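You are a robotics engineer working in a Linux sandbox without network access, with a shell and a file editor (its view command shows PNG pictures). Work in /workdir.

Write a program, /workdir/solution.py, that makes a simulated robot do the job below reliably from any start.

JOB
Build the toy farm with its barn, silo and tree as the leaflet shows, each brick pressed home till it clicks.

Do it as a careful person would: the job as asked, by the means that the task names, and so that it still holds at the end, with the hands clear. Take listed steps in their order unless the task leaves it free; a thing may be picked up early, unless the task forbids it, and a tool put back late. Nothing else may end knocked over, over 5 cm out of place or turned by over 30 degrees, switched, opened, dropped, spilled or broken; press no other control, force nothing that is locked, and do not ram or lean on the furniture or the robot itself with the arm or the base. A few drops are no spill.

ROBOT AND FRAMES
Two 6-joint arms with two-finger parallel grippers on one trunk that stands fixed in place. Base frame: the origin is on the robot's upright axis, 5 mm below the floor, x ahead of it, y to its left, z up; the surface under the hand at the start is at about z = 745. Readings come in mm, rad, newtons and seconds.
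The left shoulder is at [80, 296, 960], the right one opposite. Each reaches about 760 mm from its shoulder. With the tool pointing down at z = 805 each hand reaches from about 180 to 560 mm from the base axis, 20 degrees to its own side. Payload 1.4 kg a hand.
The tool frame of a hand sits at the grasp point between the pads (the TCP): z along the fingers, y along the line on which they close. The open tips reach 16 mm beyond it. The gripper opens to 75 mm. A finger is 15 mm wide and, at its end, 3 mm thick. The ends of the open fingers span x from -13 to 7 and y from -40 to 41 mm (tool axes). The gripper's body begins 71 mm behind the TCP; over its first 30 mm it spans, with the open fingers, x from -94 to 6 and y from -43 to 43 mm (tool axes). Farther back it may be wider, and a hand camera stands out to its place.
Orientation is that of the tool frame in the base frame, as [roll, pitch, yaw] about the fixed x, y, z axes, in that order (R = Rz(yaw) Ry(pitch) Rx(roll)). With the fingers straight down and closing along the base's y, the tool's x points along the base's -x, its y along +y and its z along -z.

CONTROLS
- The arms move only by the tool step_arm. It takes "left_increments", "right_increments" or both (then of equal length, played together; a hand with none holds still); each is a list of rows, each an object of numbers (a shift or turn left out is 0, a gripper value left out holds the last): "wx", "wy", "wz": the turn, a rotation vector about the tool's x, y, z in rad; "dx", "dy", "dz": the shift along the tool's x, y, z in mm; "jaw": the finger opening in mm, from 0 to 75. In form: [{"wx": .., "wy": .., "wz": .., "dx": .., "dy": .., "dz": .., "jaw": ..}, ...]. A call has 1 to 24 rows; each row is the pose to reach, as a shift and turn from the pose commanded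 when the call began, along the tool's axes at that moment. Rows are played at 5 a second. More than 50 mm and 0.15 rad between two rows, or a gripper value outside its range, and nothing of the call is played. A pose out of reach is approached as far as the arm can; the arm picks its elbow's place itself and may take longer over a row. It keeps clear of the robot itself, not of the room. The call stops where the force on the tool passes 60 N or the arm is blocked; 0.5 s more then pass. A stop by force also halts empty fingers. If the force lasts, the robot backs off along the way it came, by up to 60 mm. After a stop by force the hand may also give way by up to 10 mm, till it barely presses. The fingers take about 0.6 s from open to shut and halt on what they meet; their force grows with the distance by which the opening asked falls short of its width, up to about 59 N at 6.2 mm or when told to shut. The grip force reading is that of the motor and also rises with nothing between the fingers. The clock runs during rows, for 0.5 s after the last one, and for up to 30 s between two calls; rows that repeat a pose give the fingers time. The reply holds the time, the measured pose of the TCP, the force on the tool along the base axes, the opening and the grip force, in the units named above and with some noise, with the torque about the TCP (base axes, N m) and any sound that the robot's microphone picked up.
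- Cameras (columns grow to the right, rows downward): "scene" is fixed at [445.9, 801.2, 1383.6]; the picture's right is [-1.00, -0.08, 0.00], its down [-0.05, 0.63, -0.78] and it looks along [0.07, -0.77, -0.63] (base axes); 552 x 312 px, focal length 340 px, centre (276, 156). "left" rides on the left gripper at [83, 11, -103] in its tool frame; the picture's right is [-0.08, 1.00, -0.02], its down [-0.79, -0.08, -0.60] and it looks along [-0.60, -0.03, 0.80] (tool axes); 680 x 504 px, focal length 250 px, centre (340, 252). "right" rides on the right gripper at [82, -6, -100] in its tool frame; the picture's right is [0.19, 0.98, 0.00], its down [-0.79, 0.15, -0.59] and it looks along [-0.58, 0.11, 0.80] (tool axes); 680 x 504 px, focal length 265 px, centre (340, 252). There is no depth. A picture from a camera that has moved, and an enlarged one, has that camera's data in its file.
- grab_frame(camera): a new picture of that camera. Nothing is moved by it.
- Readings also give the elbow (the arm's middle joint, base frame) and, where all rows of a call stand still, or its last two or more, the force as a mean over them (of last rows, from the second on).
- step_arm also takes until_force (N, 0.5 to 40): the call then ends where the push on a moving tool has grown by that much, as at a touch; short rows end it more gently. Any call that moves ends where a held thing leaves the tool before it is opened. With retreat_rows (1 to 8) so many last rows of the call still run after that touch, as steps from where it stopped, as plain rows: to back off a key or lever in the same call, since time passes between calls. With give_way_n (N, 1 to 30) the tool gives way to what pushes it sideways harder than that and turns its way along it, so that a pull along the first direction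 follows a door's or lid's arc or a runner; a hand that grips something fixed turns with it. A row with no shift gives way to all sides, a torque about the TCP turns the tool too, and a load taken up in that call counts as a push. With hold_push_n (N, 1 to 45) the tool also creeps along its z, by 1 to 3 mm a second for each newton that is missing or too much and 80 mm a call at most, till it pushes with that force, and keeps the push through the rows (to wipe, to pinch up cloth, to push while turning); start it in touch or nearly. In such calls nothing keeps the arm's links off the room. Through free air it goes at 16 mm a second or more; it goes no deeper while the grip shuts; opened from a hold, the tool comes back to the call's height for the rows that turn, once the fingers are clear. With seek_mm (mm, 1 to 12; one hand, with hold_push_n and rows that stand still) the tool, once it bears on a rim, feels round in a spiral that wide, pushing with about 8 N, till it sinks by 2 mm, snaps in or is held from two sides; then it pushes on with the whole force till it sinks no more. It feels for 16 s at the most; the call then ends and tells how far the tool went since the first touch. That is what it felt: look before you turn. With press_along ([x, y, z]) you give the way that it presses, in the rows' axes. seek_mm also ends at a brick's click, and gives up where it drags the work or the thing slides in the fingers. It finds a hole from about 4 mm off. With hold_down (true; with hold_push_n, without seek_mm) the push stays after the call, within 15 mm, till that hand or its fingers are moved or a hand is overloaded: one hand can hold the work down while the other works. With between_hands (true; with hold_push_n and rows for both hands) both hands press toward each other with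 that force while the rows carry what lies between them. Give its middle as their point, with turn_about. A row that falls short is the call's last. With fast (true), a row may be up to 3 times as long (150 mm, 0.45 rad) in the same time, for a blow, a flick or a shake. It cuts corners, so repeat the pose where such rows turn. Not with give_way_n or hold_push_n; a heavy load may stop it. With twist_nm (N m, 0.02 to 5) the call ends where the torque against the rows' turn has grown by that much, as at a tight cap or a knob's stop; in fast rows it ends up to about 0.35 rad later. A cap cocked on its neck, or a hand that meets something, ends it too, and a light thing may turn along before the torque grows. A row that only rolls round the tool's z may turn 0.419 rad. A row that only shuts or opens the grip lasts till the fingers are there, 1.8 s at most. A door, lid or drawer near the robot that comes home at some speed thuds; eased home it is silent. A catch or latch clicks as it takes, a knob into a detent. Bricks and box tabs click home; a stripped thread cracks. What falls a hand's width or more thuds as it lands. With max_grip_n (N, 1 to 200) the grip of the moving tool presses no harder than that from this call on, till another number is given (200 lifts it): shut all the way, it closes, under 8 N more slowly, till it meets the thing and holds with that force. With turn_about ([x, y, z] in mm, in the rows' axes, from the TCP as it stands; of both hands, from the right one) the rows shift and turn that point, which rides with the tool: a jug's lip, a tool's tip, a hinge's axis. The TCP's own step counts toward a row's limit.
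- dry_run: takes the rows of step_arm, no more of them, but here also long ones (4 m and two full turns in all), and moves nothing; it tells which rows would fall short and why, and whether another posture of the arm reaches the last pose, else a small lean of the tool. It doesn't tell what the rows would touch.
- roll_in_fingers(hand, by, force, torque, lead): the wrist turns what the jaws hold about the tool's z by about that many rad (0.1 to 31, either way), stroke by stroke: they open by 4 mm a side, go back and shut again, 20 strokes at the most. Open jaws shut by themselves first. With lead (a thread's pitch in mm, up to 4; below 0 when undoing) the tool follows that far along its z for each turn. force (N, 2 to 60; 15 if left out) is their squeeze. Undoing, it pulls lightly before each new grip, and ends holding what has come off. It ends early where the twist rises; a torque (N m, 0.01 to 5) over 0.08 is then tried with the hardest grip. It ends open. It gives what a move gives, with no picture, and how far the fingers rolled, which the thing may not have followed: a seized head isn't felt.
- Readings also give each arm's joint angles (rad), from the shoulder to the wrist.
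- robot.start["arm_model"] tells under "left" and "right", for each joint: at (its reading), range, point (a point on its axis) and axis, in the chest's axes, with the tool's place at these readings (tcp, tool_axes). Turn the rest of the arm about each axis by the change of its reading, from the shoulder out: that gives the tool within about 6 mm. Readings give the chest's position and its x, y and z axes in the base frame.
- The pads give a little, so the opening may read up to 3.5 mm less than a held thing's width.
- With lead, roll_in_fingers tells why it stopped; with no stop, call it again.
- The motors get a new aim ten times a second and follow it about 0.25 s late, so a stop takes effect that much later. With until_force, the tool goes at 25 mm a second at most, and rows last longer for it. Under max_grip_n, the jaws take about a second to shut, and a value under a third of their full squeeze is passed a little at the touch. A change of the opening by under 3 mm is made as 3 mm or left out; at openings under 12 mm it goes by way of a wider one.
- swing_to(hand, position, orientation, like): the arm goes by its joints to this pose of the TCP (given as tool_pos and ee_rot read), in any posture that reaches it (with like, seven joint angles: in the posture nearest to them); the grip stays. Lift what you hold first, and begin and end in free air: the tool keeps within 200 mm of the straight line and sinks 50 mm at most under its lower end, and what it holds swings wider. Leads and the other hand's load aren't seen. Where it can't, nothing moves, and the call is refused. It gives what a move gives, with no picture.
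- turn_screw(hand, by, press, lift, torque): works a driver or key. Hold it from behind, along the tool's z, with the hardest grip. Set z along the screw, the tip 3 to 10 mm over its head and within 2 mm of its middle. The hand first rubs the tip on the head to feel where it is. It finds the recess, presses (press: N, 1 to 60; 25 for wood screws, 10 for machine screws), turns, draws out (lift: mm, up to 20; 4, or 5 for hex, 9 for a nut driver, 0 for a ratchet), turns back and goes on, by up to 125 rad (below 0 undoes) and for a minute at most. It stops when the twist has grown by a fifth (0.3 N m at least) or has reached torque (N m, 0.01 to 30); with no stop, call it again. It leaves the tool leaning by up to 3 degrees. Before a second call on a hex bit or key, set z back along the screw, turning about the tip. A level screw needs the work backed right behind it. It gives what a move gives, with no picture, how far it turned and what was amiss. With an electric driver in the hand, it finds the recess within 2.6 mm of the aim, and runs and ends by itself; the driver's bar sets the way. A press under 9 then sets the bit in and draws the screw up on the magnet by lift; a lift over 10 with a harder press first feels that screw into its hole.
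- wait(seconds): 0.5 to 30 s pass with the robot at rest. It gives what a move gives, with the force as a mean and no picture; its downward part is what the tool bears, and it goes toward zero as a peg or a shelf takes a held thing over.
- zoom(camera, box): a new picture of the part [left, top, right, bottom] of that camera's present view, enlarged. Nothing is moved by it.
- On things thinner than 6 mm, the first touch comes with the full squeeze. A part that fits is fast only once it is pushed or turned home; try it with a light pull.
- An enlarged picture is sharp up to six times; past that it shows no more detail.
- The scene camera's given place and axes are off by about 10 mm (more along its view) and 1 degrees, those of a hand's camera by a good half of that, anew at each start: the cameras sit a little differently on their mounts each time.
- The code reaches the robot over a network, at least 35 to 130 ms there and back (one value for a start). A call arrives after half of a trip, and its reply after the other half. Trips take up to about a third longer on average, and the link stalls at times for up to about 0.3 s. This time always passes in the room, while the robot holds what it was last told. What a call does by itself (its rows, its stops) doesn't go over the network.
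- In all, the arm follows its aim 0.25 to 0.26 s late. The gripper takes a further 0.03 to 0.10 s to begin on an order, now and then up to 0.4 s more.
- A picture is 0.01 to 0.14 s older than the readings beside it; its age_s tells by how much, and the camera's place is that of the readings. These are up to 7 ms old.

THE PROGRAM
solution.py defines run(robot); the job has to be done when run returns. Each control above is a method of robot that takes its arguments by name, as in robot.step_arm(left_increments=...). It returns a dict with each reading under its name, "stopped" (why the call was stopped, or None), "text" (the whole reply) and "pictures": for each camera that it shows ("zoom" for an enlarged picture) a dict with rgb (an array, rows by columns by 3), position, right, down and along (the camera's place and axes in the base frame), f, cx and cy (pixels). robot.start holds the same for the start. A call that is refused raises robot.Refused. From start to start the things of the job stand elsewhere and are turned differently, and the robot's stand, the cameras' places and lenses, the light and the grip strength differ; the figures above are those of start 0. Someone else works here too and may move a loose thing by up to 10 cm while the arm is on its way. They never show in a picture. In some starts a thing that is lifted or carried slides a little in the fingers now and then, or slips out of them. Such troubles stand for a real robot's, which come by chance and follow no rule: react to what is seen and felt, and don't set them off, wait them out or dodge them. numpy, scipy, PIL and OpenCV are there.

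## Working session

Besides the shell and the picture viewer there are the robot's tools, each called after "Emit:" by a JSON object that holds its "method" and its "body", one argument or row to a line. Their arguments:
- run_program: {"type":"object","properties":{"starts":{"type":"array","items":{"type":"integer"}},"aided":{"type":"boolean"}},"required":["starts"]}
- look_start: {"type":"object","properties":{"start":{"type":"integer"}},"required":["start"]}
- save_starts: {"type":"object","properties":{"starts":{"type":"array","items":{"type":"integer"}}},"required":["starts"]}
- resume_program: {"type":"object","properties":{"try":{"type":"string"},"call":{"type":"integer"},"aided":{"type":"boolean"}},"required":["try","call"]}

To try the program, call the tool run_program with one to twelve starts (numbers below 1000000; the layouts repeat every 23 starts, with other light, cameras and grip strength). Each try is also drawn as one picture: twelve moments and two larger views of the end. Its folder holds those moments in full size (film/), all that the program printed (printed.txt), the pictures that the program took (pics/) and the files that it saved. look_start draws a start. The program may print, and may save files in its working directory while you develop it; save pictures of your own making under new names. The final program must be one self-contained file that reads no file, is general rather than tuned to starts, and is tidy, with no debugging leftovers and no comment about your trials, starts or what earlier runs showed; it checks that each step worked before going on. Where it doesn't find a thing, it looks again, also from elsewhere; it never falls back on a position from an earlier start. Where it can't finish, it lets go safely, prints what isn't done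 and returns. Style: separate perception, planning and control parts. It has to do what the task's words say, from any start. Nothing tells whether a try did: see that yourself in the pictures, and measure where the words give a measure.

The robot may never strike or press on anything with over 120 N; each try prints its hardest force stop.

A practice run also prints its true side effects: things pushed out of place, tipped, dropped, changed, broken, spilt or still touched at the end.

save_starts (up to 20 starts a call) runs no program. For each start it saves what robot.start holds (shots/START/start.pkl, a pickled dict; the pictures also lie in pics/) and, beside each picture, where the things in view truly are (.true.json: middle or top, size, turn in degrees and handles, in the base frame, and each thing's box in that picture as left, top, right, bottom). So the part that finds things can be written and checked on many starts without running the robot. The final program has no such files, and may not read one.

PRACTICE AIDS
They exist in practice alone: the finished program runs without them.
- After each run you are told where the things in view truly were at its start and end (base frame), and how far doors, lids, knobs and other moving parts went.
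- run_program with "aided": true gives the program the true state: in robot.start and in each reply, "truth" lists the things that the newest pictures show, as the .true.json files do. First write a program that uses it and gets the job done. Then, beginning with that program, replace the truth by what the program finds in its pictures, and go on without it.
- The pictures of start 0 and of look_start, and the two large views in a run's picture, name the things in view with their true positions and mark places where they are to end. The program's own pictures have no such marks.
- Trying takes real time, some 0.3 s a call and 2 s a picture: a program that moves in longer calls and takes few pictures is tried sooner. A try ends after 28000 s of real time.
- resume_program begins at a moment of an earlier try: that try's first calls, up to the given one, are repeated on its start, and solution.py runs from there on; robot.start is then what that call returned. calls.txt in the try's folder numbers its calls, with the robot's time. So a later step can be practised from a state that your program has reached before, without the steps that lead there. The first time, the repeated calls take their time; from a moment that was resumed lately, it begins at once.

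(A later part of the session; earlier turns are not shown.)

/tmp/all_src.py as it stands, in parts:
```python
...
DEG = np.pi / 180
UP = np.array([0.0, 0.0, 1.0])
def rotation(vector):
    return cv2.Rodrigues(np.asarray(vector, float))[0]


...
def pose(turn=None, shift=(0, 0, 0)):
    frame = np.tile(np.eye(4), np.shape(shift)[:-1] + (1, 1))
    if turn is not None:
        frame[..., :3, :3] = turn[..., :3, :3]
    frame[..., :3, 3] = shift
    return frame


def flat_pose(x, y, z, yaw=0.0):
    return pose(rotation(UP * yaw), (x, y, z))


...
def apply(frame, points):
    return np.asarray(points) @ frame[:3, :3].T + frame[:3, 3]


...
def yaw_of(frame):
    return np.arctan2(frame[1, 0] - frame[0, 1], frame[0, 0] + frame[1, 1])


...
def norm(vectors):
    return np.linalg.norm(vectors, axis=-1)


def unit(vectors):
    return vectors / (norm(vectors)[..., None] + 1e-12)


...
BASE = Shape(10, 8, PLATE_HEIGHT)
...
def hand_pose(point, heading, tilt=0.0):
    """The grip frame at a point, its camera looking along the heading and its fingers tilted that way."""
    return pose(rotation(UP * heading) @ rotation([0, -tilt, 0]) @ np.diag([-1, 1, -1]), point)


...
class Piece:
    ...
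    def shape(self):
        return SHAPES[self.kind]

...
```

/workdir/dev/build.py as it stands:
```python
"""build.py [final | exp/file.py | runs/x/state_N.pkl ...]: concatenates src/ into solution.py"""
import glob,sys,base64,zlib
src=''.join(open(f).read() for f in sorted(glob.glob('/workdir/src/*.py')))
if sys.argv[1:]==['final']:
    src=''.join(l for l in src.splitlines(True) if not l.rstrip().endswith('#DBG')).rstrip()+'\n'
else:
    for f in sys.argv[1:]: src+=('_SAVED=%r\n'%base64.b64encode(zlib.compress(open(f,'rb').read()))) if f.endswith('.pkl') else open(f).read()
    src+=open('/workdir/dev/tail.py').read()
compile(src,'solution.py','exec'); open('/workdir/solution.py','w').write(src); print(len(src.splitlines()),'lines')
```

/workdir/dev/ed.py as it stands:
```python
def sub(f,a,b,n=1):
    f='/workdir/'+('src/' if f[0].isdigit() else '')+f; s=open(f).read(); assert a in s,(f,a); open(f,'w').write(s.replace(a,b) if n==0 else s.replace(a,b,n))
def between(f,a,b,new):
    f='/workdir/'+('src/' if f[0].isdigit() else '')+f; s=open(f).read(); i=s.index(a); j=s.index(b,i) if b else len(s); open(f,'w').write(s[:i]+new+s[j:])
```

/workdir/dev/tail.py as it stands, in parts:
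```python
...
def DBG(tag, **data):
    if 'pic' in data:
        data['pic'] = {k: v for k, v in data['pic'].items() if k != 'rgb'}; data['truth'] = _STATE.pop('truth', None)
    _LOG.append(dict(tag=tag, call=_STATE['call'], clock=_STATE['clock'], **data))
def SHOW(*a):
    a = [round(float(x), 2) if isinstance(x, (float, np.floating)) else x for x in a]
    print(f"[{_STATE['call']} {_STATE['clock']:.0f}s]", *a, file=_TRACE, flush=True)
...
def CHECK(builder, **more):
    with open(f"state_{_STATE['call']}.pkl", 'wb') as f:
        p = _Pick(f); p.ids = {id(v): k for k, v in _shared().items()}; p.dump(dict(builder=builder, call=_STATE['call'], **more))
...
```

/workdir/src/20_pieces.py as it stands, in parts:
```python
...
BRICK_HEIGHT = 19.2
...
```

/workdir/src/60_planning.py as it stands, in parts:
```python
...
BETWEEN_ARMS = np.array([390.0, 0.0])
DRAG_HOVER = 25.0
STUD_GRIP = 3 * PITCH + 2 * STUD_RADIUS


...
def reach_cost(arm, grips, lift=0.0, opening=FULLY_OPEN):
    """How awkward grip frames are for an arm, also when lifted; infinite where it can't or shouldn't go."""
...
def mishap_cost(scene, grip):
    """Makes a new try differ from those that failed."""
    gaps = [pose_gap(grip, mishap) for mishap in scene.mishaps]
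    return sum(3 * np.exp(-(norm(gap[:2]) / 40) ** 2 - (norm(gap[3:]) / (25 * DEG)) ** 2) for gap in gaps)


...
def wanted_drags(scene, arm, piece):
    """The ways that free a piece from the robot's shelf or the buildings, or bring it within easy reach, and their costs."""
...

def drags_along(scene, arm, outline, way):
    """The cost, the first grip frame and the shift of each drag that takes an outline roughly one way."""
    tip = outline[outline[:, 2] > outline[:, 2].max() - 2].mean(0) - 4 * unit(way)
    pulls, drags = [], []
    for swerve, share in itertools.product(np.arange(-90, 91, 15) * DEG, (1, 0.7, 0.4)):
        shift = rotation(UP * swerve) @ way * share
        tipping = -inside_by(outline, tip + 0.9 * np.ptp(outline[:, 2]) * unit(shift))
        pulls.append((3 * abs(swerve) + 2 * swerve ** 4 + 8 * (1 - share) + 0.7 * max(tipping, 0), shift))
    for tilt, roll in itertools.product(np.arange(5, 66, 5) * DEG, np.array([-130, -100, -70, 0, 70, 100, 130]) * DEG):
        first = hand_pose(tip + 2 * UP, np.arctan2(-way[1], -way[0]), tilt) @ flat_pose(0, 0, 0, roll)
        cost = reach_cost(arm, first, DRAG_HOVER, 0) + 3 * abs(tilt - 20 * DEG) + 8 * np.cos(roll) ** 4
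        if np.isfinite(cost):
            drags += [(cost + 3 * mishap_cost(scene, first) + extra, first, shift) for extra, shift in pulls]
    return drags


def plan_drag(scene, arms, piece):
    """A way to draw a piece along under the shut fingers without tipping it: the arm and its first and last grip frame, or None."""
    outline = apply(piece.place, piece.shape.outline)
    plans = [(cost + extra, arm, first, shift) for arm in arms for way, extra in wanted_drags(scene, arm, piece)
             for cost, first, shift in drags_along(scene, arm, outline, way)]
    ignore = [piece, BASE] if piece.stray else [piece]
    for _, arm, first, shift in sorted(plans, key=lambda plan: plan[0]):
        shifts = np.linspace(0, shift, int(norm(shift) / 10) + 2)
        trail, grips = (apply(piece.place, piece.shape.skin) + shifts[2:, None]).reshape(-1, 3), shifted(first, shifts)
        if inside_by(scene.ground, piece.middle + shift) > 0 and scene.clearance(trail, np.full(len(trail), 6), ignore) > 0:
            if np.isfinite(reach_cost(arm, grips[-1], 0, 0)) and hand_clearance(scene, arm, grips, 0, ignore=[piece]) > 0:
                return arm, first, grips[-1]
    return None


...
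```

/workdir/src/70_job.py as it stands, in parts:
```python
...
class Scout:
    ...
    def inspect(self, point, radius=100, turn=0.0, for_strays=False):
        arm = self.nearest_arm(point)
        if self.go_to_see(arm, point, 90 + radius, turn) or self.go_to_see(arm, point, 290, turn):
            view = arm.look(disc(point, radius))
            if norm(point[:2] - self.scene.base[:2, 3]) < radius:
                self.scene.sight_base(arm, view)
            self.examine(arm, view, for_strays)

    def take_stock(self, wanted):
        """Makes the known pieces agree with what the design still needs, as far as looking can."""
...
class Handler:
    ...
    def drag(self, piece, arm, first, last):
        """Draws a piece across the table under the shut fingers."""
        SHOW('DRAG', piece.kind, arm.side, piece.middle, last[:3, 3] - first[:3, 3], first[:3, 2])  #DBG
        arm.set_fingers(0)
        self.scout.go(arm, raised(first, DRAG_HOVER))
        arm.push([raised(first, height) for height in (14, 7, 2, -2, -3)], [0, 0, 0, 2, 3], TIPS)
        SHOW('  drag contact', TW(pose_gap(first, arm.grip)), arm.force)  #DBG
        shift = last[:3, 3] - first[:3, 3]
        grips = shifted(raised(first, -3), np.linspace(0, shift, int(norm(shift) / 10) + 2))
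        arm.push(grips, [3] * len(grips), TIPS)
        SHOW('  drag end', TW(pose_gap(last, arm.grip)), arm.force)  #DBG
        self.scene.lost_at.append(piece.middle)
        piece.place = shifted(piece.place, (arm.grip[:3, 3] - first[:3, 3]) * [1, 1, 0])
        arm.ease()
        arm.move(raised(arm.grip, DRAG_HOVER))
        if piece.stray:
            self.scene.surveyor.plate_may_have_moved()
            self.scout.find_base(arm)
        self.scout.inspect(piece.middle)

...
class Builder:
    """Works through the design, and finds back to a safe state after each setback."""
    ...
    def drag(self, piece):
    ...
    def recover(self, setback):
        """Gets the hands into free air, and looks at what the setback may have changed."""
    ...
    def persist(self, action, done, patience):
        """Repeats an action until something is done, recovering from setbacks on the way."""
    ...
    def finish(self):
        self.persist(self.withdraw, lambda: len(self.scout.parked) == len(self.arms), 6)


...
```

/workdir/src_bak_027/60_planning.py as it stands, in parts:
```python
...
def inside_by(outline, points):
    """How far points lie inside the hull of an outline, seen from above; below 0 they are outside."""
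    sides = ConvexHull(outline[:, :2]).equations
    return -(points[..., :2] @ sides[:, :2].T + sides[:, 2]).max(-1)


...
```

```bash
cd /workdir && cat > /tmp/e.py <<'E'
import sys; sys.path.insert(0,'/workdir/dev')
from ed import *
between('60_planning.py','def drags_along(','    ignore = [piece, BASE] if piece.stray','''def drags_along(scene, arm, outline, way, hooked):
    """The cost, first grip frame and shift of each drag roughly one way, the fingertips on a piece's top or hooked behind it."""
    top = outline[outline[:, 2] > outline[:, 2].max() - 2].mean(0)
    hold = top - unit(way) * (inside_by(outline, top) if hooked else 4)
    pulls, drags = [], []
    for swerve, share in itertools.product(np.arange(-90, 91, 15) * DEG, (1, 0.7, 0.4)):
        shift = rotation(UP * swerve) @ way * share
        tipping = -inside_by(outline, hold + 5 * unit(way) + 0.9 * np.ptp(outline[:, 2]) * unit(shift))
        pulls.append((3 * abs(swerve) + 2 * swerve ** 4 + 8 * (1 - share) + 0.7 * max(tipping, 0) + hooked, shift))
    for tilt, roll in itertools.product(np.arange(5, 66, 5) * DEG, np.array([-130, -100, -70, 0, 70, 100, 130]) * DEG):
        first = hand_pose(hold + 2 * UP, np.arctan2(-way[1], -way[0]), tilt) @ flat_pose(0, 0, 0, roll)
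        first = first @ pose(None, HOOK * hooked)
        cost = reach_cost(arm, first, DRAG_HOVER, 0) + 3 * abs(tilt - 20 * DEG) + 8 * np.cos(roll) ** 4
        if np.isfinite(cost):
            drags += [(cost + 3 * mishap_cost(scene, first) + extra, first, shift) for extra, shift in pulls]
    return drags


def plan_drag(scene, arms, piece):
    """A way to draw a piece along under the shut fingers without tipping it: the arm and its first and last grip frame, or None."""
    plans, outline = [], apply(piece.place, piece.shape.outline)
    for arm, hooked in itertools.product(arms, (False, True)):
        for way, extra in wanted_drags(scene, arm, piece):
            plans += [(cost + extra, arm, *drag) for cost, *drag in drags_along(scene, arm, outline, way, hooked)]
''')
sub('60_planning.py','DRAG_HOVER = 25.0\n','DRAG_HOVER = 25.0\nHOOK = np.array([3.0, 0.0, 6.0])\n')
sub('70_job.py',"last[:3, 3] - first[:3, 3], first[:3, 2])  #DBG","last[:3, 3] - first[:3, 3], first[:3, 2], 'tip', first[:3, 3] - piece.middle)  #DBG")
E
python /tmp/e.py; cat > exp/drags.py <<'E'
def run(robot):
    builder = Builder(robot); scene = builder.scene
    builder.persist(builder.scout.calibrate, lambda: scene.base is not None, 4)
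    builder.scout.take_stock("red brick")
    def far(p): return min(norm((p.middle - a.linkage.foot)[:2]) for a in builder.arms)
    CHECK(builder)
    for piece in sorted([p for p in scene.pieces if far(p) > 540 and p.shape.height > 10], key=far)[-5:]:
        try:
            builder.scout.inspect(piece.middle)
            if piece not in scene.pieces: continue
            plan = plan_drag(scene, builder.arms, piece)
            if not plan: SHOW('RESULT noplan', piece.kind, far(piece)); continue
            d, m0, y0 = far(piece), piece.middle, yaw_of(piece.place)
            builder.handler.drag(piece, *plan)
            want = plan[2][:3, 3] - plan[1][:3, 3]
            SHOW('RESULT', piece.kind, round(d), 'tilt', round(np.arccos(-plan[1][2, 2]) / DEG), 'back', round(norm((plan[1][:3, 3] - m0)[:2])), want[:2], piece in scene.pieces, (piece.middle - m0 - want)[:2])
        except Setback as s:
            SHOW('RESULT setback', s); builder.recover(s)
    builder.finish()
E
cd dev; timeout 500 python r8.py 038_start158; cd ..; python dev/build.py exp/drags.py
```

```text
038_start158 8 red brick [485. 241.] -171 {0: 31, 1: 9}
    [615. 199.] [-121.   62.] ok [[-25.0, 70.0], [-8.0, 40.0]] 2.7
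038_start158 19 green brick [485. 241.] -171 {0: 35, 1: 4, 2: 1}
2825 lines
```

Emit:
{"method": "run_program", "body": {
  "starts": [139,141,140,152,155,158,147,143]
}}

```text
start 139: the program ran to its end; ended at 290 s after 158 calls; force stops 0; side effects: none; picture: runs/040_start139/film.png
truly, at the start (base frame, mm): beige base plate middle [494.0, -114.0, 749.0], turned -65.0 degrees; red two-by-three brick middle [466.0, -401.0, 755.0], turned -61.0 degrees; red two-by-three brick middle [498.0, 335.0, 755.0], turned -112.0 degrees; yellow two-by-two brick middle [320.0, -175.0, 755.0], turned -127.0 degrees; red two-by-three brick middle [671.0, 124.0, 755.0], turned -145.0 degrees; red two-by-three brick middle [606.0, 86.0, 755.0], turned -138.0 degrees; white three-by-six building plate middle [677.0, 347.0, 749.0], turned 138.0 degrees; red two-by-three brick middle [371.0, -398.0, 755.0], turned 178.0 degrees; grey two-by-three sloped brick middle [526.0, -487.0, 755.0], turned -117.0 degrees; grey two-by-three sloped brick middle [535.0, 136.0, 755.0], turned -8.0 degrees; grey two-by-three sloped brick middle [500.0, -250.0, 755.0], turned 3.0 degrees; grey two-by-three sloped brick middle [768.0, 222.0, 755.0], turned 34.0 degrees; white two-by-three building tile middle [392.0, 66.0, 747.0], turned -35.0 degrees; blue round brick middle [284.0, -529.0, 755.0], turned -139.0 degrees; white round brick middle [333.0, -244.0, 755.0], turned 143.0 degrees; blue round brick middle [551.0, -300.0, 755.0], turned -171.0 degrees
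truly, at the end (base frame, mm): beige base plate middle [494.0, -114.0, 749.0], turned -65.0 degrees; red two-by-three brick middle [466.0, -401.0, 755.0], turned -61.0 degrees; red two-by-three brick middle [498.0, 335.0, 755.0], turned -112.0 degrees; red two-by-three brick middle [578.0, 221.0, 755.0], turned -145.0 degrees; red two-by-three brick middle [511.0, 19.0, 755.0], turned -135.0 degrees; white three-by-six building plate middle [677.0, 347.0, 749.0], turned 138.0 degrees; red two-by-three brick middle [371.0, -398.0, 755.0], turned 178.0 degrees; grey two-by-three sloped brick middle [526.0, -487.0, 755.0], turned -117.0 degrees; grey two-by-three sloped brick middle [535.0, 136.0, 755.0], turned -8.0 degrees; grey two-by-three sloped brick middle [500.0, -250.0, 755.0], turned 3.0 degrees; grey two-by-three sloped brick middle [640.0, 265.0, 755.0], turned 32.0 degrees; white two-by-three building tile middle [392.0, 66.0, 747.0], turned -35.0 degrees; blue round brick middle [284.0, -529.0, 755.0], turned -139.0 degrees; white round brick middle [333.0, -244.0, 755.0], turned 143.0 degrees; blue round brick middle [551.0, -300.0, 755.0], turned -171.0 degrees; white round brick middle [438.0, -527.0, 755.0], turned 4.0 degrees

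start 141: the program ran to its end; ended at 199 s after 114 calls; force stops 0; side effects: none; picture: runs/040_start141/film.png
truly, at the start (base frame, mm): beige base plate middle [585.0, -14.0, 747.0], turned -3.0 degrees; red two-by-three brick middle [355.0, -239.0, 753.0], turned -96.0 degrees; red two-by-three brick middle [545.0, -305.0, 753.0], turned -59.0 degrees; yellow two-by-two brick middle [531.0, 123.0, 753.0], turned -137.0 degrees; red two-by-three brick middle [588.0, -193.0, 753.0], turned -45.0 degrees; red two-by-three brick middle [555.0, 470.0, 753.0], turned 172.0 degrees; white three-by-six building plate middle [305.0, 420.0, 747.0], turned 97.0 degrees; red two-by-three brick middle [342.0, 193.0, 753.0], turned -27.0 degrees; grey two-by-three sloped brick middle [426.0, 168.0, 753.0], turned -44.0 degrees; grey two-by-three sloped brick middle [426.0, -120.0, 753.0], turned -5.0 degrees; grey two-by-three sloped brick middle [350.0, 114.0, 753.0], turned 11.0 degrees; grey two-by-three sloped brick middle [391.0, 420.0, 753.0], turned -97.0 degrees; white two-by-three building tile middle [411.0, 281.0, 745.0], turned -3.0 degrees; blue round brick middle [359.0, 40.0, 753.0], turned -86.0 degrees; white round brick middle [686.0, 311.0, 753.0], turned -135.0 degrees; blue round brick middle [435.0, 107.0, 753.0], turned -69.0 degrees
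truly, at the end (base frame, mm): beige base plate middle [585.0, -14.0, 747.0], turned -3.0 degrees; red two-by-three brick middle [355.0, -239.0, 753.0], turned -96.0 degrees; red two-by-three brick middle [545.0, -305.0, 753.0], turned -59.0 degrees; yellow two-by-two brick middle [531.0, 123.0, 753.0], turned -137.0 degrees; red two-by-three brick middle [550.0, -193.0, 753.0], turned -45.0 degrees; red two-by-three brick middle [555.0, 470.0, 753.0], turned 172.0 degrees; white three-by-six building plate middle [305.0, 420.0, 747.0], turned 97.0 degrees; red two-by-three brick middle [342.0, 193.0, 753.0], turned -27.0 degrees; grey two-by-three sloped brick middle [426.0, 168.0, 753.0], turned -44.0 degrees; grey two-by-three sloped brick middle [426.0, -120.0, 753.0], turned -5.0 degrees; grey two-by-three sloped brick middle [350.0, 114.0, 753.0], turned 11.0 degrees; grey two-by-three sloped brick middle [391.0, 420.0, 753.0], turned -97.0 degrees; white two-by-three building tile middle [411.0, 281.0, 745.0], turned -3.0 degrees; blue round brick middle [359.0, 40.0, 753.0], turned -86.0 degrees; white round brick middle [554.0, 308.0, 753.0], turned -134.0 degrees; blue round brick middle [435.0, 107.0, 753.0], turned -69.0 degrees

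start 140: the program ran to its end; ended at 184 s after 105 calls; force stops 0; side effects: none; picture: runs/040_start140/film.png
truly, at the start (base frame, mm): beige base plate middle [400.0, -65.0, 736.0], turned -93.0 degrees; red two-by-three brick middle [366.0, 349.0, 742.0], turned -18.0 degrees; red two-by-three brick middle [532.0, -119.0, 742.0], turned 120.0 degrees; yellow two-by-two brick middle [304.0, -387.0, 742.0], turned 93.0 degrees; red two-by-three brick middle [464.0, 166.0, 742.0], turned -11.0 degrees; red two-by-three brick middle [306.0, -312.0, 742.0], turned -19.0 degrees; white three-by-six building plate middle [280.0, -79.0, 736.0], turned -97.0 degrees; red two-by-three brick middle [500.0, -320.0, 742.0], turned -66.0 degrees; grey two-by-three sloped brick middle [451.0, 62.0, 742.0], turned -126.0 degrees; grey two-by-three sloped brick middle [402.0, -201.0, 742.0], turned -109.0 degrees; grey two-by-three sloped brick middle [708.0, 336.0, 742.0], turned 45.0 degrees; grey two-by-three sloped brick middle [506.0, 333.0, 742.0], turned 57.0 degrees; white two-by-three building tile middle [677.0, 400.0, 733.0], turned 119.0 degrees; blue round brick middle [575.0, 14.0, 742.0], turned 26.0 degrees; white round brick middle [386.0, 147.0, 742.0], turned -12.0 degrees; blue round brick middle [305.0, -181.0, 742.0], turned -33.0 degrees
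truly, at the end (base frame, mm): beige base plate middle [394.0, -66.0, 736.0], turned -95.0 degrees; red two-by-three brick middle [366.0, 349.0, 742.0], turned -18.0 degrees; red two-by-three brick middle [532.0, -119.0, 742.0], turned 120.0 degrees; yellow two-by-two brick middle [304.0, -387.0, 742.0], turned 93.0 degrees; red two-by-three brick middle [464.0, 166.0, 742.0], turned -11.0 degrees; red two-by-three brick middle [306.0, -312.0, 742.0], turned -19.0 degrees; white three-by-six building plate middle [280.0, -79.0, 736.0], turned -97.0 degrees; red two-by-three brick middle [500.0, -320.0, 742.0], turned -66.0 degrees; grey two-by-three sloped brick middle [451.0, 62.0, 742.0], turned -126.0 degrees; grey two-by-three sloped brick middle [402.0, -201.0, 742.0], turned -109.0 degrees; grey two-by-three sloped brick middle [559.0, 286.0, 742.0], turned 43.0 degrees; grey two-by-three sloped brick middle [506.0, 333.0, 742.0], turned 57.0 degrees; white two-by-three building tile middle [677.0, 400.0, 733.0], turned 119.0 degrees; blue round brick middle [472.0, -86.0, 742.0], turned -10.0 degrees; white round brick middle [386.0, 147.0, 742.0], turned -12.0 degrees; blue round brick middle [305.0, -181.0, 742.0], turned -33.0 degrees

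start 152: the program ran to its end; ended at 239 s after 140 calls; force stops 0; side effects: none; picture: runs/040_start152/film.png
truly, at the start (base frame, mm): beige base plate middle [405.0, -33.0, 744.0], turned -159.0 degrees; red two-by-three brick middle [330.0, -448.0, 750.0], turned 153.0 degrees; red two-by-three brick middle [563.0, 26.0, 750.0], turned -34.0 degrees; yellow two-by-two brick middle [551.0, -497.0, 750.0], turned 141.0 degrees; red two-by-three brick middle [567.0, -37.0, 750.0], turned -43.0 degrees; red two-by-three brick middle [493.0, 269.0, 750.0], turned 106.0 degrees; white three-by-six building plate middle [376.0, 151.0, 744.0], turned -74.0 degrees; red two-by-three brick middle [511.0, -295.0, 750.0], turned 2.0 degrees; grey two-by-three sloped brick middle [442.0, -518.0, 750.0], turned 134.0 degrees; grey two-by-three sloped brick middle [701.0, 338.0, 750.0], turned 115.0 degrees; grey two-by-three sloped brick middle [471.0, -191.0, 750.0], turned -64.0 degrees; grey two-by-three sloped brick middle [568.0, 228.0, 750.0], turned 47.0 degrees; white two-by-three building tile middle [687.0, 213.0, 742.0], turned 136.0 degrees; blue round brick middle [509.0, -382.0, 750.0], turned 155.0 degrees; white round brick middle [615.0, 63.0, 750.0], turned -91.0 degrees; blue round brick middle [550.0, 120.0, 750.0], turned -154.0 degrees
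truly, at the end (base frame, mm): beige base plate middle [385.0, -39.0, 744.0], turned -168.0 degrees; red two-by-three brick middle [330.0, -448.0, 750.0], turned 153.0 degrees; red two-by-three brick middle [501.0, 58.0, 750.0], turned -35.0 degrees; yellow two-by-two brick middle [551.0, -497.0, 750.0], turned 141.0 degrees; red two-by-three brick middle [493.0, -106.0, 750.0], turned -87.0 degrees; red two-by-three brick middle [493.0, 269.0, 750.0], turned 106.0 degrees; white three-by-six building plate middle [376.0, 151.0, 744.0], turned -74.0 degrees; red two-by-three brick middle [511.0, -295.0, 750.0], turned 2.0 degrees; grey two-by-three sloped brick middle [442.0, -518.0, 750.0], turned 134.0 degrees; grey two-by-three sloped brick middle [564.0, 330.0, 750.0], turned 115.0 degrees; grey two-by-three sloped brick middle [471.0, -191.0, 750.0], turned -64.0 degrees; grey two-by-three sloped brick middle [568.0, 228.0, 750.0], turned 47.0 degrees; white two-by-three building tile middle [687.0, 213.0, 742.0], turned 136.0 degrees; blue round brick middle [509.0, -382.0, 750.0], turned 155.0 degrees; white round brick middle [565.0, 114.0, 750.0], turned -85.0 degrees; blue round brick middle [539.0, 131.0, 750.0], turned -147.0 degrees

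start 155: the program ran to its end; ended at 221 s after 114 calls; force stops 0; side effects: none; picture: runs/040_start155/film.png
truly, at the start (base frame, mm): beige base plate middle [542.0, 104.0, 748.0], turned -72.0 degrees; red two-by-three brick middle [443.0, -148.0, 754.0], turned -29.0 degrees; red two-by-three brick middle [457.0, -351.0, 754.0], turned -128.0 degrees; yellow two-by-two brick middle [615.0, 234.0, 754.0], turned 151.0 degrees; red two-by-three brick middle [402.0, -253.0, 754.0], turned 93.0 degrees; red two-by-three brick middle [630.0, -52.0, 754.0], turned -20.0 degrees; white three-by-six building plate middle [405.0, 318.0, 748.0], turned -17.0 degrees; red two-by-three brick middle [649.0, -278.0, 754.0], turned -149.0 degrees; grey two-by-three sloped brick middle [430.0, -4.0, 754.0], turned 51.0 degrees; grey two-by-three sloped brick middle [659.0, 10.0, 754.0], turned -16.0 degrees; grey two-by-three sloped brick middle [478.0, -241.0, 754.0], turned -11.0 degrees; grey two-by-three sloped brick middle [700.0, 454.0, 754.0], turned -8.0 degrees; white two-by-three building tile middle [378.0, 488.0, 746.0], turned -129.0 degrees; blue round brick middle [407.0, 385.0, 754.0], turned -4.0 degrees; white round brick middle [497.0, 375.0, 754.0], turned 40.0 degrees; blue round brick middle [605.0, 527.0, 754.0], turned 68.0 degrees
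truly, at the end (base frame, mm): beige base plate middle [542.0, 104.0, 748.0], turned -72.0 degrees; red two-by-three brick middle [443.0, -148.0, 754.0], turned -29.0 degrees; red two-by-three brick middle [457.0, -351.0, 754.0], turned -128.0 degrees; yellow two-by-two brick middle [615.0, 234.0, 754.0], turned 151.0 degrees; red two-by-three brick middle [402.0, -253.0, 754.0], turned 93.0 degrees; red two-by-three brick middle [509.0, -42.0, 754.0], turned -8.0 degrees; white three-by-six building plate middle [405.0, 318.0, 748.0], turned -17.0 degrees; red two-by-three brick middle [649.0, -278.0, 754.0], turned -149.0 degrees; grey two-by-three sloped brick middle [430.0, -4.0, 754.0], turned 51.0 degrees; grey two-by-three sloped brick middle [553.0, -120.0, 754.0], turned -7.0 degrees; grey two-by-three sloped brick middle [478.0, -241.0, 754.0], turned -11.0 degrees; grey two-by-three sloped brick middle [679.0, 342.0, 754.0], turned -1.0 degrees; white two-by-three building tile middle [378.0, 488.0, 746.0], turned -129.0 degrees; blue round brick middle [407.0, 385.0, 754.0], turned -4.0 degrees; white round brick middle [497.0, 375.0, 754.0], turned 40.0 degrees; blue round brick middle [560.0, 565.0, 754.0], turned 59.0 degrees

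start 158: the program ran to its end; ended at 251 s after 150 calls; force stops 0; side effects: none; picture: runs/040_start158/film.png
truly, at the start (base frame, mm): beige base plate middle [454.0, 151.0, 749.0], turned 9.0 degrees; red two-by-three brick middle [405.0, 602.0, 755.0], turned -136.0 degrees; red two-by-three brick middle [627.0, 172.0, 755.0], turned -27.0 degrees; yellow two-by-two brick middle [446.0, -338.0, 755.0], turned -76.0 degrees; red two-by-three brick middle [605.0, 347.0, 755.0], turned -177.0 degrees; red two-by-three brick middle [429.0, 457.0, 755.0], turned 2.0 degrees; white three-by-six building plate middle [760.0, 457.0, 749.0], turned -39.0 degrees; red two-by-three brick middle [378.0, -96.0, 755.0], turned -34.0 degrees; grey two-by-three sloped brick middle [455.0, 32.0, 755.0], turned -55.0 degrees; grey two-by-three sloped brick middle [571.0, 498.0, 755.0], turned 67.0 degrees; grey two-by-three sloped brick middle [373.0, -164.0, 755.0], turned 9.0 degrees; grey two-by-three sloped brick middle [557.0, -178.0, 755.0], turned -18.0 degrees; white two-by-three building tile middle [712.0, 278.0, 747.0], turned 6.0 degrees; blue round brick middle [451.0, -32.0, 755.0], turned 159.0 degrees; white round brick middle [743.0, 367.0, 755.0], turned 41.0 degrees; blue round brick middle [630.0, -45.0, 755.0], turned -78.0 degrees
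truly, at the end (base frame, mm): beige base plate middle [454.0, 151.0, 749.0], turned 9.0 degrees; red two-by-three brick middle [405.0, 602.0, 755.0], turned -136.0 degrees; red two-by-three brick middle [569.0, 229.0, 755.0], turned -26.0 degrees; yellow two-by-two brick middle [446.0, -338.0, 755.0], turned -76.0 degrees; red two-by-three brick middle [558.0, 342.0, 755.0], turned -179.0 degrees; red two-by-three brick middle [429.0, 457.0, 755.0], turned 2.0 degrees; white three-by-six building plate middle [760.0, 457.0, 749.0], turned -39.0 degrees; red two-by-three brick middle [378.0, -96.0, 755.0], turned -34.0 degrees; grey two-by-three sloped brick middle [455.0, 32.0, 755.0], turned -55.0 degrees; grey two-by-three sloped brick middle [525.0, 507.0, 755.0], turned 66.0 degrees; grey two-by-three sloped brick middle [373.0, -164.0, 755.0], turned 9.0 degrees; grey two-by-three sloped brick middle [557.0, -178.0, 755.0], turned -18.0 degrees; white two-by-three building tile middle [712.0, 278.0, 747.0], turned 6.0 degrees; blue round brick middle [451.0, -32.0, 755.0], turned 159.0 degrees; white round brick middle [554.0, 398.0, 755.0], turned 43.0 degrees; blue round brick middle [474.0, -73.0, 755.0], turned -82.0 degrees

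start 147: the program ran to its end; ended at 220 s after 125 calls; force stops 0; side effects: none; picture: runs/040_start147/film.png
truly, at the start (base frame, mm): beige base plate middle [520.0, 88.0, 751.0], turned -160.0 degrees; red two-by-three brick middle [424.0, -47.0, 758.0], turned 142.0 degrees; red two-by-three brick middle [568.0, 452.0, 758.0], turned 48.0 degrees; yellow two-by-two brick middle [445.0, 379.0, 758.0], turned 141.0 degrees; red two-by-three brick middle [370.0, 472.0, 758.0], turned 41.0 degrees; red two-by-three brick middle [343.0, 97.0, 758.0], turned 150.0 degrees; white three-by-six building plate middle [276.0, 574.0, 751.0], turned -154.0 degrees; red two-by-three brick middle [443.0, 268.0, 758.0], turned -122.0 degrees; grey two-by-three sloped brick middle [513.0, -167.0, 758.0], turned 124.0 degrees; grey two-by-three sloped brick middle [551.0, -38.0, 758.0], turned -68.0 degrees; grey two-by-three sloped brick middle [630.0, 141.0, 758.0], turned 41.0 degrees; grey two-by-three sloped brick middle [650.0, -294.0, 758.0], turned -137.0 degrees; white two-by-three building tile middle [496.0, 303.0, 749.0], turned -37.0 degrees; blue round brick middle [390.0, 161.0, 758.0], turned -87.0 degrees; white round brick middle [412.0, -174.0, 758.0], turned -64.0 degrees; blue round brick middle [546.0, 232.0, 758.0], turned -116.0 degrees
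truly, at the end (base frame, mm): beige base plate middle [520.0, 88.0, 751.0], turned -160.0 degrees; red two-by-three brick middle [424.0, -47.0, 758.0], turned 142.0 degrees; red two-by-three brick middle [568.0, 452.0, 758.0], turned 48.0 degrees; yellow two-by-two brick middle [445.0, 379.0, 758.0], turned 141.0 degrees; red two-by-three brick middle [370.0, 472.0, 758.0], turned 41.0 degrees; red two-by-three brick middle [343.0, 97.0, 758.0], turned 150.0 degrees; white three-by-six building plate middle [276.0, 574.0, 751.0], turned -154.0 degrees; red two-by-three brick middle [443.0, 268.0, 758.0], turned -122.0 degrees; grey two-by-three sloped brick middle [513.0, -167.0, 758.0], turned 124.0 degrees; grey two-by-three sloped brick middle [503.0, -64.0, 758.0], turned -65.0 degrees; grey two-by-three sloped brick middle [605.0, 188.0, 758.0], turned 40.0 degrees; grey two-by-three sloped brick middle [568.0, -293.0, 758.0], turned -135.0 degrees; white two-by-three building tile middle [496.0, 303.0, 749.0], turned -37.0 degrees; blue round brick middle [390.0, 161.0, 758.0], turned -87.0 degrees; white round brick middle [412.0, -174.0, 758.0], turned -64.0 degrees; blue round brick middle [546.0, 232.0, 758.0], turned -116.0 degrees

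start 143: the program ran to its end; ended at 212 s after 112 calls; force stops 0; side effects: none; picture: runs/040_start143/film.png
truly, at the start (base frame, mm): beige base plate middle [475.0, -15.0, 755.0], turned -157.0 degrees; red two-by-three brick middle [582.0, 280.0, 761.0], turned -117.0 degrees; red two-by-three brick middle [619.0, -82.0, 761.0], turned 163.0 degrees; yellow two-by-two brick middle [434.0, -356.0, 761.0], turned -68.0 degrees; red two-by-three brick middle [530.0, -498.0, 761.0], turned 136.0 degrees; red two-by-three brick middle [515.0, 140.0, 761.0], turned -142.0 degrees; white three-by-six building plate middle [723.0, 291.0, 755.0], turned -91.0 degrees; red two-by-three brick middle [425.0, 407.0, 761.0], turned -120.0 degrees; grey two-by-three sloped brick middle [671.0, -491.0, 761.0], turned 178.0 degrees; grey two-by-three sloped brick middle [667.0, -292.0, 761.0], turned 90.0 degrees; grey two-by-three sloped brick middle [432.0, -255.0, 761.0], turned 91.0 degrees; grey two-by-three sloped brick middle [606.0, -371.0, 761.0], turned 17.0 degrees; white two-by-three building tile middle [403.0, 231.0, 753.0], turned 72.0 degrees; blue round brick middle [637.0, -160.0, 761.0], turned -173.0 degrees; white round brick middle [398.0, 141.0, 761.0], turned 179.0 degrees; blue round brick middle [489.0, -189.0, 761.0], turned 73.0 degrees
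truly, at the end (base frame, mm): beige base plate middle [475.0, -15.0, 755.0], turned -157.0 degrees; red two-by-three brick middle [582.0, 280.0, 761.0], turned -117.0 degrees; red two-by-three brick middle [527.0, -119.0, 761.0], turned 152.0 degrees; yellow two-by-two brick middle [434.0, -356.0, 761.0], turned -68.0 degrees; red two-by-three brick middle [530.0, -498.0, 761.0], turned 136.0 degrees; red two-by-three brick middle [515.0, 140.0, 761.0], turned -142.0 degrees; white three-by-six building plate middle [723.0, 291.0, 755.0], turned -91.0 degrees; red two-by-three brick middle [425.0, 407.0, 761.0], turned -120.0 degrees; grey two-by-three sloped brick middle [622.0, -475.0, 761.0], turned 179.0 degrees; grey two-by-three sloped brick middle [558.0, -293.0, 761.0], turned 90.0 degrees; grey two-by-three sloped brick middle [432.0, -255.0, 761.0], turned 91.0 degrees; grey two-by-three sloped brick middle [606.0, -371.0, 761.0], turned 17.0 degrees; white two-by-three building tile middle [403.0, 231.0, 753.0], turned 72.0 degrees; blue round brick middle [520.0, -180.0, 761.0], turned 176.0 degrees; white round brick middle [398.0, 141.0, 761.0], turned 179.0 degrees; blue round brick middle [489.0, -189.0, 761.0], turned 73.0 degrees
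```

```bash
cd /workdir && for f in runs/040*/trace.txt; do echo $f | cut -d/ -f2; grep -E "RESULT|drag end" $f | sed 's/  */ /g;s/\[ /[/g' | awk '/drag end/{e=$5" "$6" "$7} /RESULT/{print $0, "| end", e}' | cut -d' ' -f1,4-; done; grep -B1 -A8 -E "DRAG" runs/040_start152/trace.txt | sed 's/  */ /g' | cut -c1-160 | head -40
```

```text
040_start139
[122 green brick 548 tilt 20 back 17 [-42.4 -39. ] False [-5.9 7.5] | end [-5.9 7.5 -15.5
[137 red brick 588 tilt 40 back 4 [-103. -72.6] True [4. 3.7] | end [4. 3.7 0.6
[147 red brick 636 tilt 35 back 20 [-101.2 105.1] True [9. -7.9] | end [6.5 -4.3 5.7
[157 grey slope 714 tilt 60 back 7 [-130.5 50.7] True [1.8 -8.2] | end [3. -4.9 0.
040_start140
[93 blue round 594 tilt 30 back 19 [-80.6 -83.5] False [-5.7 -4.1] | end [-5.7 -4.1 -13.4
[104 grey slope 658 tilt 40 back 10 [-159.8 -51.7] True [8.8 7.3] | end [5.6 2.8 2.1
040_start141
[82 red brick 539 tilt 20 back 4 [-49.4 3.3] True [9.5 -1.6] | end [6.2 -0.9 -1.7
[92 brown round 596 tilt 25 back 19 [-72.1 17.9] True [-15.4 -0. ] | end [-3.5 -4.6 -9.5
[103 white round 625 tilt 35 back 20 [-135.1 -2.3] True [4.3 -1.2] | end [6.9 0.4 2.
[113 white round 707 tilt 60 back 20 [-198.5 24.6] True [5.3 -2.1] | end [4.8 -3.1 2.5
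040_start143
[70 blue round 595 tilt 25 back 19 [-102.3 -24.8] True [-15.8 5. ] | end [-2. -0.2 -7.3
[80 red brick 601 tilt 25 back 4 [-103.6 -40.6] True [11.5 2. ] | end [6.3 3.1 -0.7
[90 grey slope 606 tilt 25 back 9 [-116.1 -1.5] True [7.2 0.7] | end [5. 2. 0.5
[100 grey slope 639 tilt 35 back 12 [-56.8 17.7] True [7.6 -2.7] | end [6.1 -1. 2.
[111 white round 670 tilt 45 back 20 [-115.9 49.4] True [8.5 3.5] | end [5.8 -0.7 2.2
040_start147
[82 grey slope 557 tilt 20 back 9 [-59. -31.3] True [10.3 5.2] | end [7.4 3.9 -0.3
[92 grey slope 590 tilt 25 back 11 [-99.7 -0.7] True [18.5 2.3] | end [3. 1.4 -3.
[103 brown round 589 tilt 25 back 19 [-92. -37.8] True [18.4 8.8] | end [12.7 5.2 7.4
[113 grey slope 593 tilt 20 back 7 [-35.4 62.8] True [9.9 -15.5] | end [6.8 -10.5 0.8
[124 green brick 671 tilt 45 back 21 [-179. -29.7] True [6.5 4.8] | end [6.7 3. 4.4
040_start152
[98 white round 555 tilt 20 back 18 [-55.6 33.5] False [-10.1 -3.8] | end [-10.1 -3.8 -18.2
[108 red brick 572 tilt 20 back 19 [-43.8 -68.9] True [-9.2 -3.7] | end [-9.2 -3.7 -13.4
[119 red brick 573 tilt 20 back 4 [-73. 39.4] True [9.9 -6.7] | end [8.6 -5.1 0.5
[129 white round 604 tilt 30 back 19 [-43.1 106. ] False [-8.6 -0.9] | end [-8.6 -0.9 -15.8
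[139 grey slope 644 tilt 35 back 10 [-153.4 -9.4] True [15.7 1.7] | end [3.5 -0.3 -1.2
040_start155
[69 blue round 592 tilt 25 back 19 [-94.8 -38.9] False [-6.5 -4.1] | end [-6.5 -4.1 -14.7
[80 brown round 594 tilt 25 back 19 [-100.5 -27. ] False [-10.2 -2.4] | end [-10.2 -2.4 -15.1
[90 red brick 622 tilt 30 back 4 [-131.6 15.3] True [9.4 -5.4] | end [0.3 -3.7 -3.4
[101 grey slope 658 tilt 35 back 5 [-47.8 -161.1] False [-12.5 0.3] | end [-12.5 0.3 -19.3
[113 grey slope 666 tilt 40 back 6 [-99.7 -155.2] False [-0. 2.4] | end [-0. 2.4 -1.6
040_start158
[107 red brick 548 tilt 20 back 4 [-58.2 -5.1] True [8.3 -0.4] | end [7.6 -0.3 -0.2
[117 grey slope 549 tilt 20 back 6 [-57.9 8.9] True [12. -0.9] | end [7.7 -0.9 0.7
[127 red brick 580 tilt 20 back 4 [-66.2 61.1] True [9.1 -4.1] | end [7. -3.8 2.
[138 blue round 624 tilt 35 back 20 [-132.5 -20.9] True [-23.7 -5.9] | end [-5.7 -4.3 -13.4
[149 white round 685 tilt 50 back 21 [-192.6 31.9] True [4.9 -0.8] | end [3.7 0.6 3.7
[86 123s] new red brick [ 330.7 -450.1 746.6] 63.05 0.9 0.88 []
[90 128s] DRAG white round right [ 614.8 -310.2 747.6] [-55.6 33.5 0. ] [ 0.3 -0. -0.9] tip [17.9 -3.3 10.3]
[93 136s] drag contact [ 1.9 -0.6 -0.9 0.3 -0.5 -0.2] [-0.7 -0.8 3.4]
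[94 139s] drag end [-10.1 -3.8 -18.2 -0.4 2.7 -0.5] [4.3 0. 0. ]
[98 145s] new white round [ 560.4 -310.4 748.2] -25.98 0.88 1.08 []
[98 145s] gone white round [ 549. -280.5 747.6] -0.05 0.14
[98 145s] RESULT white round 555 tilt 20 back 18 [-55.6 33.5] False [-10.1 -3.8]
[100 148s] DRAG red brick right [566.7 -35.4 747. ] [-43.8 -68.9 0. ] [ 0.3 0.2 -0.9] tip [17.6 5.8 10.3]
[103 157s] drag contact [ -9.2 -5.2 -16.8 -0.7 2.1 -0.1] [-2.2 -2.1 2.2]
[104 160s] drag end [ -9.2 -3.7 -13.4 -0.4 2.3 -0. ] [ 3.8 1.5 -1.8]
[108 166s] RESULT red brick 572 tilt 20 back 19 [-43.8 -68.9] True [-9.2 -3.7]
[111 175s] DRAG red brick left [564.6 28.1 747.8] [-73. 39.4 0. ] [ 0.3 -0.2 -0.9] tip [ 3.5 -1.9 15.8]
[114 183s] drag contact [-0. 1. -0.5 -0.1 0.3 0.2] [-1. 1.9 4.2]
[115 186s] drag end [ 8.6 -5.1 0.5 -1.1 -1.6 -0.1] [ 4.7 -2.6 1.6]
[119 193s] RESULT red brick 573 tilt 20 back 4 [-73. 39.4] True [ 9.9 -6.7]
[121 195s] DRAG white round left [617. 64.8 748.8] [-43.1 106. 0. ] [ 0.5 -0.2 -0.9] tip [ 16.2 -10.1 10.9]
[124 204s] drag contact [ 0.1 -1.1 -0.8 -0. -0.5 -0. ] [ 2. -0.4 4.7]
[125 207s] drag end [ -8.6 -0.9 -15.8 0.4 1.8 -0.2] [ 4.9 -1.5 -1.4]
[129 214s] new white round [564.7 115.5 748.4] 5.15 0.72 1.04 ['blue round']
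[129 214s] new blue round [539.2 132.4 746.9] 32.68 0.9 0.8 []
[129 214s] gone white round [565.4 169.9 748.8] 0.03 0.14
[129 214s] RESULT white round 604 tilt 30 back 19 [-43.1 106. ] False [-8.6 -0.9]
[131 216s] DRAG grey slope left [702.7 339.5 750.1] [-153.4 -9.4 0. ] [ 0.6 0. -0.8] tip [ 7.3 -7. 15.8]
[134 224s] drag contact [-0.2 0.3 0.3 0.1 0.2 -0.3] [2.9 2.1 6.1]
[135 228s] drag end [ 3.5 -0.3 -1.2 0.3 -0.6 0.2] [ 2.7 -0.2 1.9]
[139 235s] RESULT grey slope 644 tilt 35 back 10 [-153.4 -9.4] True [15.7 1.7]
[140 239s] real 256.26 cpu 21.06
```

```bash
cd /workdir && cat > /tmp/e.py <<'E'
import sys; sys.path.insert(0,'/workdir/dev')
from ed import *
between('60_planning.py','def drags_along(','    ignore = [piece, BASE] if piece.stray','''def drags_along(scene, arm, outline, way):
    """The cost, first grip frame and shift of each drag that takes a piece roughly one way.

    Steep fingers stand on the piece's top. Flat ones would slide off it, so they hook behind it if it is tall enough.
    """
    top, height = outline[outline[:, 2] > outline[:, 2].max() - 2].mean(0), np.ptp(outline[:, 2])
    pulls, drags = [], []
    for swerve, share in itertools.product(np.arange(-90, 91, 15) * DEG, (1, 0.7, 0.4)):
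        shift = rotation(UP * swerve) @ way * share
        tipping = -inside_by(outline, top - 4 * unit(way) + 0.9 * height * unit(shift))
        pulls.append((3 * abs(swerve) + 2 * swerve ** 4 + 8 * (1 - share) + 0.7 * max(tipping, 0), shift))
    for tilt, roll in itertools.product(np.arange(5, 66, 5) * DEG, np.array([-130, -100, -70, 0, 70, 100, 130]) * DEG):
        hook = np.interp(tilt / DEG, (30, 40), (0, height > BRICK_HEIGHT))
        hold = top - unit(way) * np.interp(hook, (0, 1), (4, inside_by(outline, top)))
        first = hand_pose(hold + 2 * UP, np.arctan2(-way[1], -way[0]), tilt) @ flat_pose(0, 0, 0, roll) @ pose(None, hook * HOOK)
        cost = reach_cost(arm, first, DRAG_HOVER, 0) + 3 * abs(tilt - 20 * DEG) + 8 * np.cos(roll) ** 4
        if np.isfinite(cost):
            drags += [(cost + 3 * mishap_cost(scene, first) + extra, first, shift) for extra, shift in pulls]
    return drags


def plan_drag(scene, arms, piece):
    """A way to draw a piece along under the shut fingers without tipping it: the arm and its first and last grip frame, or None."""
    outline = apply(piece.place, piece.shape.outline)
    plans = [(cost + extra, arm, first, shift) for arm in arms for way, extra in wanted_drags(scene, arm, piece)
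             for cost, first, shift in drags_along(scene, arm, outline, way)]
''')
E
python /tmp/e.py; sed -n 1,95p src/20_pieces.py; sed -n 60,100p src/37_strays.py; sed -n 78,90p src/30_vision.py; grep -n -A14 "^def colours_of" src/35_find.py
```

```text
# ======================================================================================
# The pieces and the leaflet's design
# ======================================================================================

PITCH = 16.0
BRICK_HEIGHT = 19.2
PLATE_HEIGHT = 6.4
SIDE_PLAY = 0.25
UNDER_PLAY = 0.25
SLOPE_LIP = 7.2
STUD_HEIGHT = 4.2
STUD_RADIUS = 4.6
STUD_BORE = 2.9
WALL_THICKNESS = 2.9
TUBE_RADIUS = 6.4


class Shape:
    """A piece's form. Its frame lies in the middle of the underside, with z up."""

    def __init__(self, columns, rows, height, form="box"):
        self.columns, self.rows, self.height, self.form = columns, rows, height, form
        self.half = np.array([columns, rows]) * PITCH / 2 - SIDE_PLAY
        self.radius = self.half[0] if form == "round" else norm(self.half)
        self.period = 2 * np.pi if form == "slope" else np.pi / 2 if columns == rows else np.pi
        self.centre = np.array([-2.5, 0, 0.43 * height] if form == "slope" else [0, 0, 0.5 * height])
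        studded = {"tile": 0, "slope": 1}.get(form, columns)
        self.top = height + STUD_HEIGHT * bool(studded)
        self.studs = np.array([[(i - (columns - 1) / 2) * PITCH, (j - (rows - 1) / 2) * PITCH, self.top]
                               for i in range(studded) for j in range(rows)]).reshape(-1, 3)
        x, y = self.half
        if form == "round":
            rim = direction(np.arange(16) * np.pi / 8) * x
            self.corners, self.lines = np.vstack([rim + UP * UNDER_PLAY, rim + UP * height]), []
            return
        profile = [(-x, UNDER_PLAY), (x, UNDER_PLAY), (x, height), (-x, height)]
        if form == "slope":
            profile[2:3] = [(x, SLOPE_LIP), (0, height)]
        ends = [np.array([[a, side, b] for a, b in profile]) for side in (-y, y)]
        self.corners = np.vstack(ends)
        self.lines = list(zip(*ends)) + [line for end in ends for line in zip(end, np.roll(end, 1, 0))]

    @property
    def outline(self):
        """Points whose hull holds the piece with its studs."""
        rims = self.studs[:, None] + STUD_RADIUS * direction(np.arange(8) * np.pi / 4)
        return np.vstack([self.corners, rims.reshape(-1, 3)])

    @property
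    def skin(self):
        """Points spread over the piece's body."""
        corners = self.corners[::len(self.corners) // 32 + 1]
        return np.unique((corners[:, None] * 2 + corners).reshape(-1, 3) / 3, axis=0)


BASE = Shape(10, 8, PLATE_HEIGHT)
WALL = Shape(2, 3, BRICK_HEIGHT)
SQUARE = Shape(2, 2, BRICK_HEIGHT)
BEAM = Shape(4, 2, BRICK_HEIGHT)
LOFT = Shape(6, 3, PLATE_HEIGHT)
SLOPE = Shape(2, 3, BRICK_HEIGHT, "slope")
TILE = Shape(2, 3, PLATE_HEIGHT, "tile")
ROUND = Shape(2, 2, BRICK_HEIGHT, "round")

SHAPES = {
    "red brick": WALL, "yellow brick": SQUARE, "white plate": LOFT, "grey slope": SLOPE,
    "white tile": TILE, "blue round": ROUND, "white round": ROUND, "grey round": ROUND,
    "brown round": ROUND, "green beam": BEAM, "green brick": SQUARE,
}


class Step:
    """One piece of the leaflet: its first column and row of studs, and its level in plate heights."""

    def __init__(self, number, kind, column, row, level, yaw=0.0):
        self.number, self.kind, self.shape = number, kind, SHAPES[kind]
        self.seat = flat_pose((column + (self.shape.columns - BASE.columns) / 2) * PITCH,
                              (row + (self.shape.rows - BASE.rows) / 2) * PITCH,
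                              level * PLATE_HEIGHT, yaw)

    def __str__(self):
        return f"{self.kind} of step {self.number}"

    def bears(self, other):
        gap = other.seat[:3, 3] - self.seat[:3, 3]
        return abs(gap[2] - self.shape.height) < 1 and (np.abs(gap[:2]) < self.shape.half + other.shape.half).all()


# Columns run to the right and rows upward in the leaflet's view from above.
DESIGN = [
    Step(2, "red brick", 0, 4, 1), Step(2, "yellow brick", 2, 5, 1), Step(2, "red brick", 4, 4, 1),
    Step(3, "red brick", 0, 4, 4), Step(3, "red brick", 4, 4, 4),
    Step(4, "white plate", 0, 4, 7),
    Step(5, "grey slope", 0, 4, 8, np.pi), Step(5, "red brick", 2, 4, 8), Step(5, "grey slope", 4, 4, 8),
    Step(6, "grey slope", 1, 4, 11, np.pi), Step(6, "grey slope", 3, 4, 11),
        return likeness[rough.region(apply(place, shape.outline)) & (rough.clear > 0)]

    def filled(place):
        return (inside(place) - 0.5).clip(-0.25, 0.25).sum() / (rough.pixels_per_mm(ground) * 1.4 * shape.radius) ** 2

    def coarse(frame, reach=2):
        edges = edges_from(rough, model, frame @ inverse(centre))
        place, merit = slide_to_edges(rough, edges[edges[:, 6] == 0], frame @ inverse(centre), reach)
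        return merit + filled(place), place @ centre

    def fine(frame):
        place = refit(view, model, frame @ inverse(centre), LOOSE, 2, (0,), (0,), shown).place
        edges, pixels, normals = view.trace(edges_from(view, model, place, shown), place)
        lengths = norm(np.cross(edges[:, 3:6], sight @ place[:3, :3]))
        evidence = lengths @ (view.agreement(edges, pixels, normals) - 0.35) / (5 * shape.radius)
        return evidence + filled(place) - 0.03 * max(unrest(place) - 2, 0), place @ centre

    def around(frame, step):
        turns = [frame @ pose(rotation(axis * step * DEG)) for axis in np.vstack([np.eye(3), -np.eye(3)])]
        return turns + [shifted(frame, sight * depth) for depth in (-step, step)]

    tries = []
    for level, turn in itertools.product(levels, attitudes(shape)):
        under = ((centre[:3, 3] - shape.outline) @ turn[2]).max()
        tries.append(coarse(pose(turn, view.on_level(pixel[None], level + under)[0]), 0.6 * shape.radius))
    for step, count in ((8, 40), (5, 30), (3, 30)):
        tries = [distinct([entry] + [coarse(frame) for frame in around(entry[1], step)], 1)[0] for entry in distinct(tries, count)]
    spins = np.arange(0, 90, 18 if shape is ROUND else 90) * DEG
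    alike = [pose(rotation([flip, 0, 0]) @ rotation(UP * spin)) for flip in (0, np.pi) for spin in spins]
    tries = [fine(frame @ turn) for _, frame in distinct(tries, 20) for turn in alike]
    for _ in range(2):
        tries += [fine(frame) for _, best in distinct(tries, 3) for frame in around(best, 12) + list(best @ alike)]
    place = distinct(tries, 1)[0][1] @ inverse(centre)
    edges = edges_from(view, model, place, shown)
    fit = rate(view, edges, place)
    in_view = fit.share * len(edges) / len(edges_from(view, model, place))
    SHOW('  fallen', fit.outline, fit.studs, 'in view', in_view, 'filled', np.mean(inside(place) > 0.5), 'unrest', unrest(place), 'lean', lean_of(place) / DEG, place[:3, 3])  #DBG
    DBG('fit', kind=[kind for kind in SHAPES if SHAPES[kind] is shape][0], place=place, expected=place, stage='stray')  #DBG
    return place if fit.outline > 0.6 and in_view > 0.6 and np.mean(inside(place) > 0.5) > 0.75 and unrest(place) < 5 else None



    def cover_hand(self, grip, opening):
        for side in (-1, 1):
            sections = apply(grip, finger_sections(opening, side))
            for lower, upper in zip(sections, sections[1:]):
                self.cover(np.vstack([lower, upper]))
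        self.cover(apply(grip, list(itertools.product((-94, 8), (-60, 60), (-62, -130)))))

    def colour_at(self, points):
        return np.median(sample(self.image, self.project(points)), 0)

    def trace(self, edges, place):
        """Those edge samples that are in view, with their pixels and their normals in the picture."""
83:def colours_of(view, shape, place):
84-    """The colour of a piece's top, that of its sides, and that of the table around it."""
85-    around = direction(np.arange(48) * np.pi / 24)
86-    rim = around / (1 if shape.form == "round" else np.abs(around).max(1)[:, None]) * np.r_[shape.half, 0]
87-    top = rim * 0.9 + UP * shape.height
88-    if len(shape.studs):
89-        top = (shape.studs[:, None] + around * (STUD_RADIUS + STUD_BORE) / 2).reshape(-1, 3)
90-    sides = rim + UP * (SLOPE_LIP if shape.form == "slope" else shape.height) * 0.6
91-    sides = sides[~MODELS[shape].hides(sides, apply(inverse(place), view.eye))]
92-    table = apply(place, np.vstack([around * (shape.radius + gap) for gap in (12, 20, 28)]))
93-    table = table[view.sees(table)] if view.sees(table).any() else table
94-    return [view.colour_at(points) for points in (apply(place, top), apply(place, sides if len(sides) else top), table)]
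95-
96-
97-def tile_places(view, table):
```

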